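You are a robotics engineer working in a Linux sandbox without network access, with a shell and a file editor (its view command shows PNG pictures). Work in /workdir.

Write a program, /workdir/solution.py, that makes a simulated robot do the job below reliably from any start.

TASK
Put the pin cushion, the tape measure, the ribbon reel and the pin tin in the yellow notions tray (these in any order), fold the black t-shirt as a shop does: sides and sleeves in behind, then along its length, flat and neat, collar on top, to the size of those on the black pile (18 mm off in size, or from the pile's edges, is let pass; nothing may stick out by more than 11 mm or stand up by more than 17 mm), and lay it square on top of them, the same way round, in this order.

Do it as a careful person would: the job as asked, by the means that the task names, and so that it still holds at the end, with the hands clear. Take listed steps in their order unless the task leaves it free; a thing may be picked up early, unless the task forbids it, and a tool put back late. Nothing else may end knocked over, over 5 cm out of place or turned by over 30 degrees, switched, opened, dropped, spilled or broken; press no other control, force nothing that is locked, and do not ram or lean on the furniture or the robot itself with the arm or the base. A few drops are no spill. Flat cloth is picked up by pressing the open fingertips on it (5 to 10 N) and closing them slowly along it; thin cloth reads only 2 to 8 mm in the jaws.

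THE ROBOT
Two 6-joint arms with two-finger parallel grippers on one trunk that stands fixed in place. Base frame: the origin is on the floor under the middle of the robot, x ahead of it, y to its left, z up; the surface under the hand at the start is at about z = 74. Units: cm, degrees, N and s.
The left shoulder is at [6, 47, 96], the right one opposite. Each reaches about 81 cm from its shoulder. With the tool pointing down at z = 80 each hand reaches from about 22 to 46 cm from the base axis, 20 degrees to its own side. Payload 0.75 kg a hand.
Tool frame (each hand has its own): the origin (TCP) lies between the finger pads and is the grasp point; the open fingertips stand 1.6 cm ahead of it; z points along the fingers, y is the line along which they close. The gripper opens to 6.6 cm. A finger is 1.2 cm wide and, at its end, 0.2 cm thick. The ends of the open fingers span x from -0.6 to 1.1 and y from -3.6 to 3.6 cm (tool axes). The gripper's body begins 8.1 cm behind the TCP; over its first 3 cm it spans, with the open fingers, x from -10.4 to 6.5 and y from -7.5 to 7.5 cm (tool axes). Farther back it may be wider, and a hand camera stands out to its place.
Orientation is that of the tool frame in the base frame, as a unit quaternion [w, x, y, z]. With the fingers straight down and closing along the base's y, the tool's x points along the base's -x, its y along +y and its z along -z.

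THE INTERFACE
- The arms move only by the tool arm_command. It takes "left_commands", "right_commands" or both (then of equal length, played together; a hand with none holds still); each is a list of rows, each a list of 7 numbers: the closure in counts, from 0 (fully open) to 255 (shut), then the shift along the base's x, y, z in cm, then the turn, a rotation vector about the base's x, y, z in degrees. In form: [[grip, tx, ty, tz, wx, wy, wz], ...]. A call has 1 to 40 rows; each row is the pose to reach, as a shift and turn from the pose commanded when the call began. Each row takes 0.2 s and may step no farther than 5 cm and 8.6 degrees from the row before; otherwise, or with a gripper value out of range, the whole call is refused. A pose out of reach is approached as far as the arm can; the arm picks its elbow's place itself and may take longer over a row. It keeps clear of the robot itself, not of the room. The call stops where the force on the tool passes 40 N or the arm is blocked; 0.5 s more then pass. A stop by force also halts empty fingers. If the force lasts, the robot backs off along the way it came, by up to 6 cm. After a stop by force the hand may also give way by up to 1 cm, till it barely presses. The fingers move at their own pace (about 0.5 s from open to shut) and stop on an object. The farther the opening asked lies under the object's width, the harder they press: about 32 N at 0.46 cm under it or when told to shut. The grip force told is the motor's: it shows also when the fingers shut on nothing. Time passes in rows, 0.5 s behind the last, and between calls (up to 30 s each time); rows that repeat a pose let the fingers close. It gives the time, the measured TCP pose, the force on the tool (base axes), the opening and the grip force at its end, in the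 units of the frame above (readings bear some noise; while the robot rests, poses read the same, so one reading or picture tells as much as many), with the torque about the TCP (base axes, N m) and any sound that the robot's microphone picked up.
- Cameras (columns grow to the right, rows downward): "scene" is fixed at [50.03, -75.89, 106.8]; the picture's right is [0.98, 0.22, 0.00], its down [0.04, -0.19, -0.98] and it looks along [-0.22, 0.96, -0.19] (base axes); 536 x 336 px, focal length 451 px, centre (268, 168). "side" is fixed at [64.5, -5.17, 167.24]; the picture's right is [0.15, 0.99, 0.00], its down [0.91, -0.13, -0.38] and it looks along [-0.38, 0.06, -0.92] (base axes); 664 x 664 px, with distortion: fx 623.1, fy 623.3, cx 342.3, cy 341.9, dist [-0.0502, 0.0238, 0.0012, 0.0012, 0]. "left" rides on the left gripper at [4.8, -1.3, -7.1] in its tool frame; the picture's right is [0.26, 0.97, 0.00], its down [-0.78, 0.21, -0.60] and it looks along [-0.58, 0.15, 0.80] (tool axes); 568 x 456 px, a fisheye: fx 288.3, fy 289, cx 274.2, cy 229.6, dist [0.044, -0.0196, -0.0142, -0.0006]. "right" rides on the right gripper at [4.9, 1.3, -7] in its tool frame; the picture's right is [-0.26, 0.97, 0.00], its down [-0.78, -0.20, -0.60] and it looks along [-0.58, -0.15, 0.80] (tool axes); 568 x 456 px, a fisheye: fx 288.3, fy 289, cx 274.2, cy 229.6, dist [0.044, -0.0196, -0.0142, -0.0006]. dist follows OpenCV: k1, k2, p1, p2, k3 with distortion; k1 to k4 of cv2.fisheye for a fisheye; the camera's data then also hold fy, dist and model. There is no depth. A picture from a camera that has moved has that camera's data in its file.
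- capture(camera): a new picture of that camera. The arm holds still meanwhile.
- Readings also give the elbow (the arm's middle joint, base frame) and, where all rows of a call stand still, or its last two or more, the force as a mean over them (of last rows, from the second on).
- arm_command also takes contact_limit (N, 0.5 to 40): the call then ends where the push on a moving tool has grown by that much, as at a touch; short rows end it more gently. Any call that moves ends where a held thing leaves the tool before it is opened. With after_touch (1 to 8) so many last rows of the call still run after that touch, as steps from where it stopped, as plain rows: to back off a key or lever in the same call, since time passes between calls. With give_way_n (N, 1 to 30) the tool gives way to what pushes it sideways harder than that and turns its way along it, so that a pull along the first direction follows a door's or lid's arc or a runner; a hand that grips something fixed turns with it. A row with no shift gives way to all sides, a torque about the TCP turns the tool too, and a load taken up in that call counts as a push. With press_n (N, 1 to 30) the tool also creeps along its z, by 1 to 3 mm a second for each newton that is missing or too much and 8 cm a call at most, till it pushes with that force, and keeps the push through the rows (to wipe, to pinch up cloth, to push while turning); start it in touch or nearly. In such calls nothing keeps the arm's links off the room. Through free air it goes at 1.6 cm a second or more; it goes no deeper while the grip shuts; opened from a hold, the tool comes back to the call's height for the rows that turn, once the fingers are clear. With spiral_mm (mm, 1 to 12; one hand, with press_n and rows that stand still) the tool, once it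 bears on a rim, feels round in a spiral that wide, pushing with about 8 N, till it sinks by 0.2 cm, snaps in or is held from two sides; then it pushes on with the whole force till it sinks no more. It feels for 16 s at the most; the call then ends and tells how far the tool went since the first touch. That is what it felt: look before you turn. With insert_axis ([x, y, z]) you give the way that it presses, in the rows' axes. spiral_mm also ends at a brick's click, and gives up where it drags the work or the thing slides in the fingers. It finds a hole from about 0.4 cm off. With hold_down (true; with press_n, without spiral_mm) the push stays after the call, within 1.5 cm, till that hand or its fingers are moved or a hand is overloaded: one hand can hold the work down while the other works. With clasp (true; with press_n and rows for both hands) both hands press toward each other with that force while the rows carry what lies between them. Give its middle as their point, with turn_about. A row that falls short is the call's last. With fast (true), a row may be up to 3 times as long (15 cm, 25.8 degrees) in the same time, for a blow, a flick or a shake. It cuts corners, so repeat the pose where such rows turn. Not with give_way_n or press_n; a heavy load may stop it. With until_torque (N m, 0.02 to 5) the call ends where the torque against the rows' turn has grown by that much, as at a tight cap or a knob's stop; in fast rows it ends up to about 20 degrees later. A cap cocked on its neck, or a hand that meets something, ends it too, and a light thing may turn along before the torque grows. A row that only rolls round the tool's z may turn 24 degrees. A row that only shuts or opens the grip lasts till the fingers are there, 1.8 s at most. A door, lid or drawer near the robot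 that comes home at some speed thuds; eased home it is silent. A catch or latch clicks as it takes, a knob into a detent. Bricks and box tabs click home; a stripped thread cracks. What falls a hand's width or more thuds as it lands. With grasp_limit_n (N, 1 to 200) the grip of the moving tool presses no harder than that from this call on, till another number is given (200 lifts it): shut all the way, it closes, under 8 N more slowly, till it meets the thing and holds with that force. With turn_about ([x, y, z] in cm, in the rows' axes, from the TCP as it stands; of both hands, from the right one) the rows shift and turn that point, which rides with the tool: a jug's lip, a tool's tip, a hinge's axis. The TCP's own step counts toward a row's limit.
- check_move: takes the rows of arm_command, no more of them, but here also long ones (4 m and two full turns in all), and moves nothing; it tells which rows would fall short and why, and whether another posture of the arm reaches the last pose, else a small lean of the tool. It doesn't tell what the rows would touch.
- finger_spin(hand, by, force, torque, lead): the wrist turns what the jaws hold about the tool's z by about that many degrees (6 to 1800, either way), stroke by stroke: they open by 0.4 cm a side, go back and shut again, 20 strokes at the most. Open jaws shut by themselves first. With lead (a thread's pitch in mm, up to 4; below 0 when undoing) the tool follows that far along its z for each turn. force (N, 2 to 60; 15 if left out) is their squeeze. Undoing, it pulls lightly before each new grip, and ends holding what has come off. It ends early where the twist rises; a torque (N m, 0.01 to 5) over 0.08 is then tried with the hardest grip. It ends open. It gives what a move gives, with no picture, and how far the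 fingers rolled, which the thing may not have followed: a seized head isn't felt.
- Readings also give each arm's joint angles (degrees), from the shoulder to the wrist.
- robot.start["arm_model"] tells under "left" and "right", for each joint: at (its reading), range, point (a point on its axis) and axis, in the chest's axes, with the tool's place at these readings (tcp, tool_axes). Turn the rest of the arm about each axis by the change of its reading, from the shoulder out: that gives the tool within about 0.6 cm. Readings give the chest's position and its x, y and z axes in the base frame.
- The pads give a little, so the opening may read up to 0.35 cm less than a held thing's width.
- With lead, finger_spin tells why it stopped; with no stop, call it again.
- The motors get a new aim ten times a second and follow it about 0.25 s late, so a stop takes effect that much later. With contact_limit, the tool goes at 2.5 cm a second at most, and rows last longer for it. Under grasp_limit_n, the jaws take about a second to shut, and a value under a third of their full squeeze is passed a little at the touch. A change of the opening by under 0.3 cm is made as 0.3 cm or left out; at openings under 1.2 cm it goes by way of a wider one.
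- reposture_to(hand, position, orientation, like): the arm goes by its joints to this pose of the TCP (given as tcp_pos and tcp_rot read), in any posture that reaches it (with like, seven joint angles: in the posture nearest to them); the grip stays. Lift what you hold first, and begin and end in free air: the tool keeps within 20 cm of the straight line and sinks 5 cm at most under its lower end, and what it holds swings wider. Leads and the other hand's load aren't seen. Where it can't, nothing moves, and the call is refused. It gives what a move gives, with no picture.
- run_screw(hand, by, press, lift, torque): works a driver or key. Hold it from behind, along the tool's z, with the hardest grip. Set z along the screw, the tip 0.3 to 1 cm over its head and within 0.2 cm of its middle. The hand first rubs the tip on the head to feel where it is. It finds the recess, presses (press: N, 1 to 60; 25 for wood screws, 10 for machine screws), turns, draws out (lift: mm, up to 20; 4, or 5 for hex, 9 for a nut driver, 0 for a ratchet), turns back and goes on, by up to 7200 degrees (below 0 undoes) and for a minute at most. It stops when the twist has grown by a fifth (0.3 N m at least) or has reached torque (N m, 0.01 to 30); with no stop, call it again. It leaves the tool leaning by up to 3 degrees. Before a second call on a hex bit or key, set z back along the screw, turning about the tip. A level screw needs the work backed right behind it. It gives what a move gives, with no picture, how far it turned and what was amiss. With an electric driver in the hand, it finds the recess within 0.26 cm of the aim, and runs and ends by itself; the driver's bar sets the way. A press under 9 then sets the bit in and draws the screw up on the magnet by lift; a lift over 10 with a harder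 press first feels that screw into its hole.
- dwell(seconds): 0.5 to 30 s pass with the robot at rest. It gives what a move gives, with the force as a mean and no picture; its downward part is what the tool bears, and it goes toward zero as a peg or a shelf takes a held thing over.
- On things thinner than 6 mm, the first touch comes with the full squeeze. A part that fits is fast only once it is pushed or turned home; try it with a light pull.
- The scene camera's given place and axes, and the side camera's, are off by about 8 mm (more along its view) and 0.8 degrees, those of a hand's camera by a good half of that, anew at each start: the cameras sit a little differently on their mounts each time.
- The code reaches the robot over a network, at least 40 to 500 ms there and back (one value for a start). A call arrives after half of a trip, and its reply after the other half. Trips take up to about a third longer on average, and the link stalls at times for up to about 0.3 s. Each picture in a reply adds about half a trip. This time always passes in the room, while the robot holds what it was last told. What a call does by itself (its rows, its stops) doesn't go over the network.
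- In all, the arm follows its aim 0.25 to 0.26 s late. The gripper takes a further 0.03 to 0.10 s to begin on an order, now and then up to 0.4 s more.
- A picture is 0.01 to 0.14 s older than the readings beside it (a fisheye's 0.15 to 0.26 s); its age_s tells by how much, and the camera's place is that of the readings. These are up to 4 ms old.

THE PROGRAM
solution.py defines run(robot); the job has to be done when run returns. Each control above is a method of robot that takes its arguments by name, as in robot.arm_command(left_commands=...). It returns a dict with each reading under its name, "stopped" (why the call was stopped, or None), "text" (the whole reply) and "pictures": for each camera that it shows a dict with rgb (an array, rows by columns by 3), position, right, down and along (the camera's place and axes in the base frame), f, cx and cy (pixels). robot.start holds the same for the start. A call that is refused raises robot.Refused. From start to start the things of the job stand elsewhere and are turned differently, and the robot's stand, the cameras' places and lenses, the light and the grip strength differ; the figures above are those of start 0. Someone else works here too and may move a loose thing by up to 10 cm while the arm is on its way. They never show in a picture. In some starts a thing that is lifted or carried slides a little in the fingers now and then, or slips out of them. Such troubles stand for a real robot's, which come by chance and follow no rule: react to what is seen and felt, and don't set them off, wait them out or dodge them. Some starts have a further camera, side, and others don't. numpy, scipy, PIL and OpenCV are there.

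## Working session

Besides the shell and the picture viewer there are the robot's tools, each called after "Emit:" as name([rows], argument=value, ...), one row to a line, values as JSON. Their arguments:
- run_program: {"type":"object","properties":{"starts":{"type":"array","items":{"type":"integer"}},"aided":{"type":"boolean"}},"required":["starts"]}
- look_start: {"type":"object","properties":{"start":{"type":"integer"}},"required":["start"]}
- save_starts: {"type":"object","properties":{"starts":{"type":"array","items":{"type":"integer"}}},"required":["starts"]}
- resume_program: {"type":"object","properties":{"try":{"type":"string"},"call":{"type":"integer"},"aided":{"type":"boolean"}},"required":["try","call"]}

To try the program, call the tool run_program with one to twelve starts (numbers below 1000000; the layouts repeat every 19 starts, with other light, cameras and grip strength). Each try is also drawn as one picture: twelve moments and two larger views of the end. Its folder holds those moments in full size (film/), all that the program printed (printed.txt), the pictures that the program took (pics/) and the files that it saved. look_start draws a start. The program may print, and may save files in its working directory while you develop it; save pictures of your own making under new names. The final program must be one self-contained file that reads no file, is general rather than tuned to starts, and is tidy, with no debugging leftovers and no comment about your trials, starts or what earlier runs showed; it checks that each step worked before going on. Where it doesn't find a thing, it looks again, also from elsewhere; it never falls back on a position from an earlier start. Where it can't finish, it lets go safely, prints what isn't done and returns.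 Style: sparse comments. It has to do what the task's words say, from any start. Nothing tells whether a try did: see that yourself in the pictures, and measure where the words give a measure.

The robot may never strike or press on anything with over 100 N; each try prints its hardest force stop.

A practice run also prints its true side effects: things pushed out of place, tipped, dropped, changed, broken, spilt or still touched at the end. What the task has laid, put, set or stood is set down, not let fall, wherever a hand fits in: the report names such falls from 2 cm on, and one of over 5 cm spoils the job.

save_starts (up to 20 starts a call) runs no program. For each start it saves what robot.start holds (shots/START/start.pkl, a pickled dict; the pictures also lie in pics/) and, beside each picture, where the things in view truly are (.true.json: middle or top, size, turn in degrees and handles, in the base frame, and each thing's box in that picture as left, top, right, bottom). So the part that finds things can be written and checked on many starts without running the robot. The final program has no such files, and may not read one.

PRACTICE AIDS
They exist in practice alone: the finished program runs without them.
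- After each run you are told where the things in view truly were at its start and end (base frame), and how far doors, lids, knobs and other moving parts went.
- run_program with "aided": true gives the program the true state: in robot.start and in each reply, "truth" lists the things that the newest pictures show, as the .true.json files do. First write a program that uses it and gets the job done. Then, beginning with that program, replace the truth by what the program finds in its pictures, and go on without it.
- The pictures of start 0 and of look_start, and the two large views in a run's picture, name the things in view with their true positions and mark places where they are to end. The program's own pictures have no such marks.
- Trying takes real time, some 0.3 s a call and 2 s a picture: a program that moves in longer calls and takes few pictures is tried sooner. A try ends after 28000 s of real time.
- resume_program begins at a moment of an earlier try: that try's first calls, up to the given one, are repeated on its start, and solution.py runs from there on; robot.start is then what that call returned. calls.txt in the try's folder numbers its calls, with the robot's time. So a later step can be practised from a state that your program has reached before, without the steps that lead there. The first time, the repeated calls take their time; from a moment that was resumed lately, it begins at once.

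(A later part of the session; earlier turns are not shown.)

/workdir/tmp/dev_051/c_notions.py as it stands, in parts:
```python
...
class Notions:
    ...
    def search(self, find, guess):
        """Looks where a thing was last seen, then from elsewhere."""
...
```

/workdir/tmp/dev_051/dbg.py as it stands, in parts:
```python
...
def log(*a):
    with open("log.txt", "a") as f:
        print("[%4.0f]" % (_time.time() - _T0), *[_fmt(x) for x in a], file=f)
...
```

View /workdir/tmp/a.png

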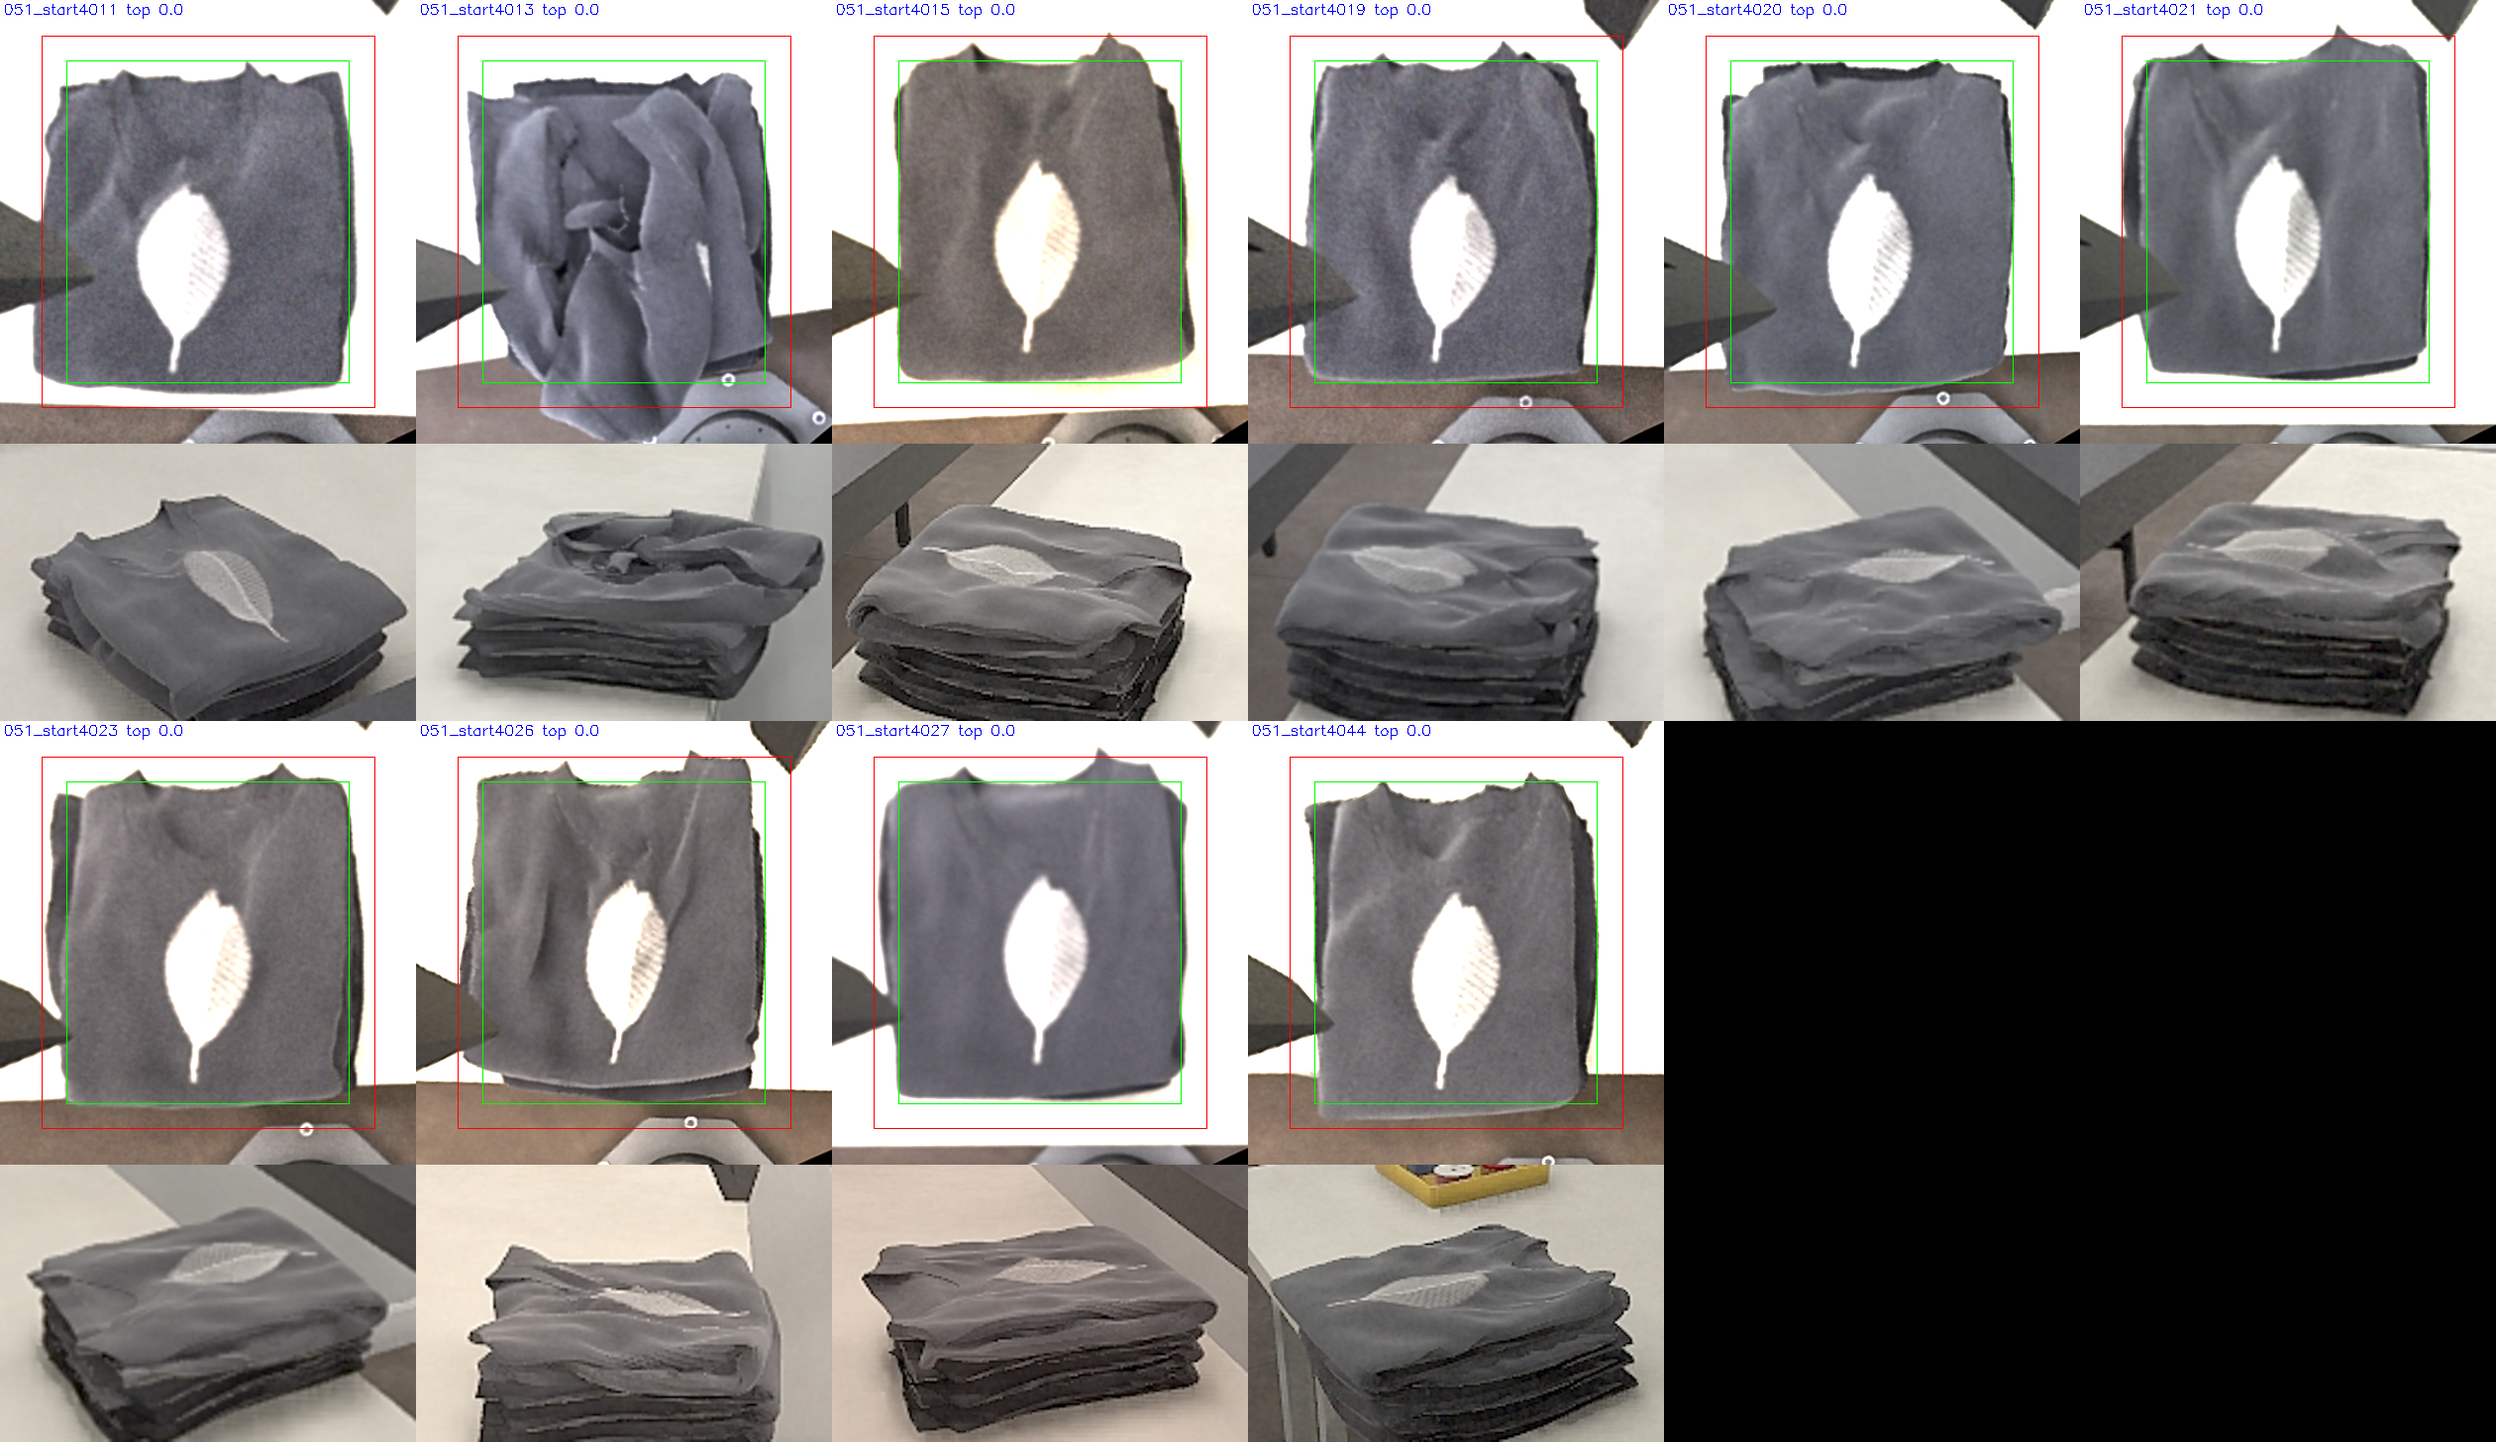

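```bash
cd /workdir; cat > tmp/sc.py <<'E'
import glob,re
for d in sorted(glob.glob('runs/05[01]_*')):
    L=open(d+'/log.txt').read().split('\n')
    for i,l in enumerate(L):
        if '] TAKE' in l:
            j=max(k for k in range(i) if 'BUNDLE' in L[k]); out=[]
            for m in L[j:i]:
                g=re.search(r'#(\d+) t=(\S+) ([lr]) (\d+) to (\[.*?\]) tilt (\d+) err (\[.*?\]) F (\[.*?\]) w (\S+) (.*)',m)
                if g and eval(g[5])[2]<80:
                    p,e,F=eval(g[5]),eval(g[7]),eval(g[8]); st=re.search(r'row (\d+) \((\w)',g[10])
                    out.append((g[3],'z%.1f e%.1f F%d,%d,%d%s'%(p[2],e[2],*F,' STOP%s%s'%(st[1],st[2]) if st else ''),p))
            print(d[14:],'x%.0f'%out[0][2][0],l[l.index('TAKE')+5:][:22],l[-13:])
            for h in 'lr': print('     ',h,' | '.join(o[1] for o in out if o[0]==h))
E
python tmp/sc.py
```

```text
3002 x57 -9 [[-7.12, 6.15], [-7  [0.74, 0.72]
      l z75.5 e0.9 F-11,7,12 | z74.2 e1.1 F-5,4,6
      r z75.5 e1.0 F-9,-7,11 | z74.2 e1.1 F-5,-4,6
3003 x58 -9 [[-8.39, 6.58], [-8  [0.64, 0.74]
      l z75.5 e0.8 F-12,7,14 | z74.2 e0.9 F-4,2,4
      r z75.5 e0.7 F-9,-7,8 | z74.1 e0.8 F-6,-4,6
3005 x58 -18 [[-7.72, 6.36], [- ] [0.73, 0.7]
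      l z75.6 e0.7 F-12,7,13 | z74.3 e0.8 F-4,3,7
      r z75.5 e1.1 F-10,-6,9 | z74.2 e1.2 F-5,-4,7
3007 x58 -12 [[-8.11, 5.85], [-  [0.72, 0.72]
      l z75.5 e1.0 F-9,7,11 | z74.2 e1.1 F-5,4,7
      r z75.5 e1.1 F-10,-7,13 | z74.2 e1.2 F-5,-3,6
3009 x58 -12 [[-8.42, 5.91], [-  [0.85, 0.75]
      l z75.5 e1.2 F-13,10,18 | z76.2 e0.5 F4,-3,-1 | z75.8 e0.9 F-4,3,4 | z75.3 e1.4 F-10,7,12 | z74.0 e1.5 F-4,4,7
      r z75.5 e1.0 F-9,-6,13 | z74.2 e1.1 F-5,-5,6
3010 x58 -12 [[-8.57, 5.5], [-8 ] [0.74, 0.9]
      l z75.5 e1.1 F-10,8,12 | z74.2 e1.1 F-4,4,6
      r z75.5 e1.0 F-10,-7,10 | z74.2 e1.1 F-6,-3,6
3015 x58 -12 [[-8.35, 6.46], [-  [0.44, 0.73]
      l z75.6 e0.3 F-11,9,11 | z74.2 e0.4 F-4,2,4
      r z75.5 e0.8 F-9,-6,9 | z74.2 e0.8 F-5,-4,6
3016 x58 missed [0.49, 0.42]  [0.49, 0.42]
      l z75.5 e0.8 F-9,6,10 | z74.2 e1.2 F-5,3,7
      r z75.5 e1.0 F-8,-6,10 | z74.2 e0.8 F-5,-3,4
3016 x59 missed [6.57, 6.57]  [6.57, 6.57]
      l z75.7 e0.7 F-7,5,7 | z75.3 e1.1 F-10,8,13 | z73.9 e2.2 F-1,0,3 STOP2l
      r z75.7 e0.8 F-11,-9,12 | z74.3 e1.6 F5,2,-2 STOP2l
3016 x60 -18 [[-6.65, 5.95], [- ] [0.7, 0.42]
      l z75.4 e1.1 F-10,7,11 | z74.1 e1.3 F-5,3,7
      r z75.3 e1.2 F-11,-8,13 | z74.1 e1.1 F-5,-4,7
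3017 x58 missed [0.7, 0.39] d [0.7, 0.39]
      l z75.6 e1.1 F-6,5,9 | z74.2 e1.1 F-5,3,5
      r z75.5 e0.7 F-11,-7,11 | z74.2 e0.7 F-4,-4,6
3017 x59 -18 [[-7.43, 5.77], [-  [0.75, 0.52]
      l z75.7 e1.0 F-11,8,11 | z74.4 e1.1 F-6,3,6
      r z75.6 e0.6 F-10,-6,9 | z74.4 e0.6 F-4,-3,5
4011 x58 -12 [[-8.27, 5.79], [- ]] [0.7, 0.7]
      l z75.5 e0.7 F-7,5,8 | z74.2 e0.6 F-5,3,6
      r z75.5 e0.7 F-9,-6,11 | z74.2 e0.7 F-5,-4,5
4013 x58 missed [6.59, 6.55]  [6.59, 6.55]
      l z75.5 e0.9 F-4,2,4 | z75.1 e1.4 F-9,8,12 | z73.7 e1.8 F1,0,3 STOP4l
      r z75.5 e1.0 F-9,-6,10 | z74.2 e1.2 F4,1,-2 STOP4l
4013 x58 -12 [[-7.47, 6.0], [-7 ]] [0.5, 0.5]
      l z75.7 e0.8 F-4,2,5 | z75.2 e1.3 F-9,7,11 | z73.9 e1.2 F-4,4,6
      r z75.7 e0.9 F-2,-1,2 | z75.3 e1.3 F-4,-3,8 | z73.9 e1.4 F-5,-4,8
4015 x58 missed [6.6, 6.57] d [6.6, 6.57]
      l z75.5 e0.9 F-5,2,5 | z75.1 e1.4 F-12,8,14 | z73.8 e2.4 F-2,1,5 STOP2l
      r z75.5 e1.0 F-10,-8,12 | z74.2 e1.7 F0,1,-2 STOP2l
4015 x59 missed [6.6, 6.57] d [6.6, 6.57]
      l z75.7 e0.9 F-1,1,1 | z75.3 e1.3 F-9,6,11 | z74.0 e1.7 F4,-1,2 STOP4l
      r z75.7 e0.8 F-3,-2,4 | z75.2 e1.3 F-9,-7,10 | z74.0 e1.2 F4,2,0 STOP4l
4015 x60 -21 [[-6.79, 6.23], [- ] [0.69, 0.4]
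      l z75.4 e1.2 F-12,8,13 | z74.1 e1.3 F-5,3,7
      r z75.3 e1.2 F-10,-6,13 | z74.1 e1.3 F-4,-4,6
4018 x58 -9 [[-8.49, 6.38], [-8  [0.61, 0.56]
      l z75.5 e0.7 F-11,8,11 | z74.2 e0.7 F-4,3,4
      r z75.5 e0.9 F-11,-9,13 | z74.2 e0.8 F-5,-4,4
4019 x58 -12 [[-7.92, 5.98], [- ] [0.7, 0.74]
      l z75.5 e1.1 F-8,7,10 | z74.2 e1.3 F-5,2,6
      r z75.5 e0.8 F-10,-7,12 | z74.2 e1.0 F-6,-4,7
4020 x58 missed [6.59, 6.59]  [6.59, 6.59]
      l z75.5 e0.9 F-10,7,11 | z74.1 e1.3 F7,-2,1 STOP3r
      r z75.5 e1.1 F-4,-4,6 | z75.1 e1.5 F-12,-9,15 | z75.5 e1.1 F-3,-2,5 | z75.1 e1.6 F-11,-7,14 | z73.7 e2.3 F3,1,3 STOP3r
4020 x59 -12 [[-7.54, 5.82], [-  [0.78, 0.48]
      l z75.7 e0.8 F-9,6,8 | z74.3 e1.0 F-6,4,5
      r z75.7 e0.9 F-10,-7,11 | z74.3 e0.9 F-5,-3,4
4021 x59 -15 [[-7.51, 5.88], [-  [0.68, 0.73]
      l z75.5 e0.9 F-8,5,10 | z74.2 e1.1 F-5,3,7
      r z75.5 e1.1 F-8,-6,9 | z74.2 e1.1 F-5,-3,5
4023 x57 -12 [[-8.87, 6.38], [-  [0.68, 0.67]
      l z75.6 e1.0 F-12,7,13 | z74.2 e1.0 F-5,4,6
      r z75.5 e1.6 F-14,-11,17 | z76.1 e1.1 F1,0,4 | z75.7 e1.5 F-8,-5,14 | z74.4 e1.3 F-4,-4,7
4025 x60 missed [6.57, 6.6] d [6.57, 6.6]
      l z75.5 e1.0 F-11,7,12 | z74.3 e1.0 F5,-2,-1 STOP4r
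      r z75.5 e1.1 F-6,-3,8 | z74.3 e1.2 F3,2,-1 STOP4r
4025 x61 missed [6.6, 6.6] ed [6.6, 6.6]
      l z75.6 e0.9 F-8,4,9 | z75.2 e1.3 F-7,5,9 | z74.1 e1.9 F-5,3,7 STOP2l
      r z75.6 e1.0 F-6,-4,7 | z75.1 e1.4 F-8,-6,11 | z74.0 e2.0 F6,4,2 STOP2l
4025 x62 missed [6.57, 6.6] d [6.57, 6.6]
      l z75.3 e1.2 F-5,3,6 | z74.9 e1.6 F-12,7,14 | z73.8 e1.7 F1,0,-1 STOP4l
      r z75.3 e1.3 F-10,-7,13 | z74.2 e1.3 F6,2,2 STOP4l
4025 x62 missed [6.6, 6.6] ed [6.6, 6.6]
      l z75.5 e1.0 F-8,5,10 | z74.3 e1.9 F1,-1,1 STOP2l
      r z75.4 e1.1 F-4,-2,5 | z75.0 e1.6 F-10,-8,13 | z73.9 e2.1 F0,0,2 STOP2l
4026 x59 missed [6.6, 6.6] ed [6.6, 6.6]
      l z75.5 e1.1 F-6,2,7 | z75.1 e1.5 F-12,9,16 | z75.6 e1.0 F-5,2,5 | z75.2 e1.4 F-9,7,10 | z73.9 e1.3 F5,-3,2 STOP5l
      r z75.5 e1.1 F-12,-8,13 | z74.2 e1.0 F5,4,2 STOP5l
4026 x60 -21 [[-6.73, 5.11], [-  [0.74, 0.68]
      l z75.6 e1.0 F-10,8,9 | z74.4 e1.0 F-5,3,6
      r z75.6 e1.0 F-7,-6,7 | z75.2 e1.4 F-12,-8,14 | z74.0 e1.5 F-5,-5,7
4027 x59 missed [0.53, 0.38]  [0.53, 0.38]
      l z75.5 e0.7 F-8,6,8 | z74.2 e0.8 F-5,3,4
      r z75.5 e1.0 F-11,-8,13 | z74.2 e1.2 F-5,-3,7
4027 x60 -21 [[-6.71, 5.69], [-  [0.65, 0.65]
      l z75.7 e0.5 F-5,3,2 | z75.2 e1.0 F-10,7,9 | z74.0 e1.2 F-4,4,6
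      r z75.6 e0.8 F-2,-1,2 | z75.2 e1.2 F-8,-5,10 | z74.0 e1.3 F-5,-4,7
4044 x60 missed [6.6, 6.58] d [6.6, 6.58]
      l z75.5 e1.1 F-9,6,10 | z74.3 e1.7 F1,-1,3 STOP2r
      r z75.5 e1.0 F-4,-2,5 | z75.0 e1.5 F-9,-7,12 | z73.9 e2.4 F0,0,3 STOP2r
4044 x60 -30 [[-7.46, 5.19], [-  [0.69, 0.68]
      l z75.6 e0.9 F-8,5,8 | z75.2 e1.3 F-13,9,14 | z74.1 e1.4 F-4,4,7
      r z75.6 e0.9 F-6,-5,6 | z75.1 e1.4 F-10,-6,11 | z74.0 e1.4 F0,-2,6
```

```bash
cd /workdir; grep -v " pic " runs/051_start4018/log.txt | sed -n '/TAKE/,/FAILED/p' | cut -c1-190; grep -h -B2 -A3 "hardest.*row 1[568]" runs/051_start402[0367]/log.txt | grep -v TEXT | cut -c1-150
```

```text
[2103] TAKE -9 [[-8.49, 6.38], [-8.49, -7.13]] [0.61, 0.56]
[2103] TOP [38.44, -1.77, 0.97] [-2.24, 0.71, -3.23]
[2123] #235 t=474.7 l 3 to [56.7, 6.6, 79.0] tilt 50 err [0.2, 0.3, -0.0] F [6, -2, -3] w 0.44   
[2123] #235 t=474.7 r 3 to [56.9, -6.9, 79.0] tilt 50 err [0.1, -0.0, -0.1] F [5, 2, -3] w 0.53   
[2158] #236 t=476.9 l 7 to [54.6, 10.9, 86.0] tilt 73 err [-0.6, -1.1, 0.2] F [5, -5, -2] w 0.42   
[2158] #236 t=476.9 r 7 to [55.0, -11.2, 86.0] tilt 73 err [-0.8, 1.2, 0.0] F [6, 5, -3] w 0.51   
[2158] TAUT 11.04 9.99
[2212] #237 t=481.9 l 21 to [26.8, 8.4, 103.3] tilt 87 err [0.3, 0.2, 0.4] F [1, -1, 0] w 0.41  stopped in row 19 (right hand): the held thing left the tool; the commanded pose is now the me
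[2212] #237 t=481.9 r 21 to [27.1, -11.6, 103.3] tilt 87 err [0.0, -0.1, 0.4] F [0, 0, 0] w 0.0  stopped in row 19 (right hand): the held thing left the tool; the commanded pose is now the m
[2212] TEXT ['stopped in row 19 (right hand): the held thing left the tool; the commanded pose is now the measured one']
[2232] #238 t=483.5 l 4 to [27.1, 8.6, 88.0] tilt 87 err [-0.0, -0.1, -0.3] F [-2, 1, 2] w 0.41   
[2232] #238 t=483.5 r 4 to [27.2, -11.6, 88.0] tilt 87 err [-0.0, -0.0, -0.2] F [-1, -1, 1] w 0.0   
[2310] #239 t=490.2 l 29 to [28.5, 16.5, 96.4] tilt 45 err [-0.0, 0.0, 0.3] F [0, 0, -1] w 2.62   
[2310] #239 t=490.2 r 29 to [28.9, -19.5, 96.3] tilt 45 err [0.1, 0.1, 0.4] F [0, 0, 1] w 2.6   
[2310] SLIP the shirt slipped from the fingers
[2327] #240 t=492.6 l 8 to [34.0, 32.0, 104.0] tilt 0 err [-0.1, 0.1, -0.2] F [-4, 1, -2] w 6.6   
[2345] #241 t=495.0 r 8 to [34.0, -32.0, 104.0] tilt 0 err [0.0, -0.0, -0.2] F [-2, -1, -1] w 6.6   
[2371] #242 t=498.4 l 13 to [37.6, -1.9, 80.1] tilt 0 err [0.0, -0.0, 0.4] F [0, -2, 5] w 5.51   
[2390] #243 t=500.4 l 6 to [37.6, -1.9, 80.4] tilt 0 err [-0.1, 0.1, 0.1] F [-2, 5, 1] w 0.0 {'grasp_limit_n': 200}  
[2403] #244 t=502.0 l 3 to [37.6, -1.9, 87.4] tilt 1 err [0.1, 0.1, -0.3] F [0, -1, -1] w 4.0   
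[2423] #245 t=504.7 l 10 to [33.0, 14.0, 112.0] tilt 0 err [-0.0, 0.1, -0.0] F [0, -1, -2] w 6.6   
[2423] #245 t=504.7 r 10 to [33.0, -14.0, 112.0] tilt 0 err [0.1, -0.2, -0.1] F [-3, -3, -2] w 6.6   
[2448] #248 t=507.9 l 7 to [33.0, 34.0, 112.0] tilt 0 err [-0.1, 0.1, 0.2] F [3, -1, 3] w 6.6   
[2448] #248 t=507.9 r 7 to [33.0, -34.0, 112.0] tilt 0 err [0.1, -0.1, 0.2] F [2, 2, 1] w 6.6   
[2467] #251 t=510.4 l 4 to [34.0, 32.0, 104.0] tilt 0 err [0.1, 0.2, -0.0] F [0, 0, 2] w 6.6   
[2477] #252 t=512.0 r 4 to [34.0, -32.0, 104.0] tilt 0 err [0.1, -0.1, -0.2] F [0, 0, 1] w 6.6   
[2477] FAILED folding the shirt and laying it on the pile Traceback (most recent call last):
[3502] #336 t=677.2 l 18 to [34.6, 11.0, 74.8] tilt 20 err [-0.1, -0.1, 0.2] F [1, -1, 2] w 6.51   
[3524] #337 t=680.7 l 20 to [36.4, -10.6, 74.7] tilt 21 err [-1.9, 7.7, 0.1] F [1, -3, 5] w 6.51  stopped in row 15 (left hand): the force on the tool
[3528] #338 t=682.3 l 5 to [33.6, -0.5, 91.0] tilt 20 err [-0.1, 0.4, -0.3] F [-1, -1, -2] w 6.51   
[3530] #339 t=685.1 l 11 to [34.0, 32.0, 104.0] tilt 0 err [-0.1, -0.0, 0.1] F [0, 0, -1] w 6.51   
[3532] #340 t=687.1 r 7 to [35.3, -16.5, 111.0] tilt 4 err [0.0, -0.1, -0.2] F [-2, -4, -3] w 6.4   
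--
[2162] #237 t=444.3 r 16 to [41.5, -30.8, 74.9] tilt 20 err [-0.1, 0.5, 0.9] F [0, 0, 1] w 6.55   
[2172] #238 t=448.4 r 20 to [34.8, -12.2, 74.8] tilt 20 err [2.4, -3.5, 1.8] F [0, 1, 3] w 6.59  stopped in row 18 (right hand): the force on the tool
[2174] #239 t=450.0 r 5 to [37.3, -18.2, 91.0] tilt 22 err [-0.0, -0.3, -0.4] F [0, 0, -1] w 6.55   
[2177] #240 t=452.6 r 10 to [31.6, -11.3, 110.7] tilt 3 err [0.0, 0.1, -0.0] F [-3, -5, -3] w 6.55   
[2179] #241 pic right 
--
[2530] #247 t=493.6 r 16 to [41.6, -33.4, 74.9] tilt 20 err [0.1, 0.2, 0.1] F [0, 0, 1] w 6.56   
[2540] #248 t=497.7 r 20 to [35.8, -14.5, 74.8] tilt 20 err [2.1, -4.3, 0.8] F [2, 0, -1] w 6.56  stopped in row 18 (right hand): the force on the too
[2541] #249 t=499.3 r 5 to [37.9, -21.2, 91.0] tilt 22 err [-0.3, 0.0, -0.2] F [0, 0, -2] w 6.56   
[2544] #250 t=502.0 r 10 to [33.5, -12.6, 111.0] tilt 4 err [0.3, -0.3, -0.2] F [-4, -4, -4] w 6.56   
[2546] #251 pic right 
--
[2068] #220 t=432.2 r 17 to [37.1, -41.3, 75.0] tilt 20 err [-0.0, -0.4, 0.4] F [0, 0, 1] w 6.57   
[2076] #221 t=436.1 r 20 to [34.7, -22.0, 74.9] tilt 20 err [1.0, -6.1, 0.8] F [0, 0, 0] w 6.57  stopped in row 16 (right hand): the force on the tool
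[2077] #222 t=437.7 r 5 to [36.0, -30.5, 91.0] tilt 21 err [-0.3, -0.1, -0.2] F [1, 0, -2] w 6.57   
[2080] #223 t=440.5 r 11 to [31.4, -21.2, 111.0] tilt 4 err [0.4, -0.1, -0.5] F [-3, -2, -2] w 6.57   
[2082] #224 pic right 
```

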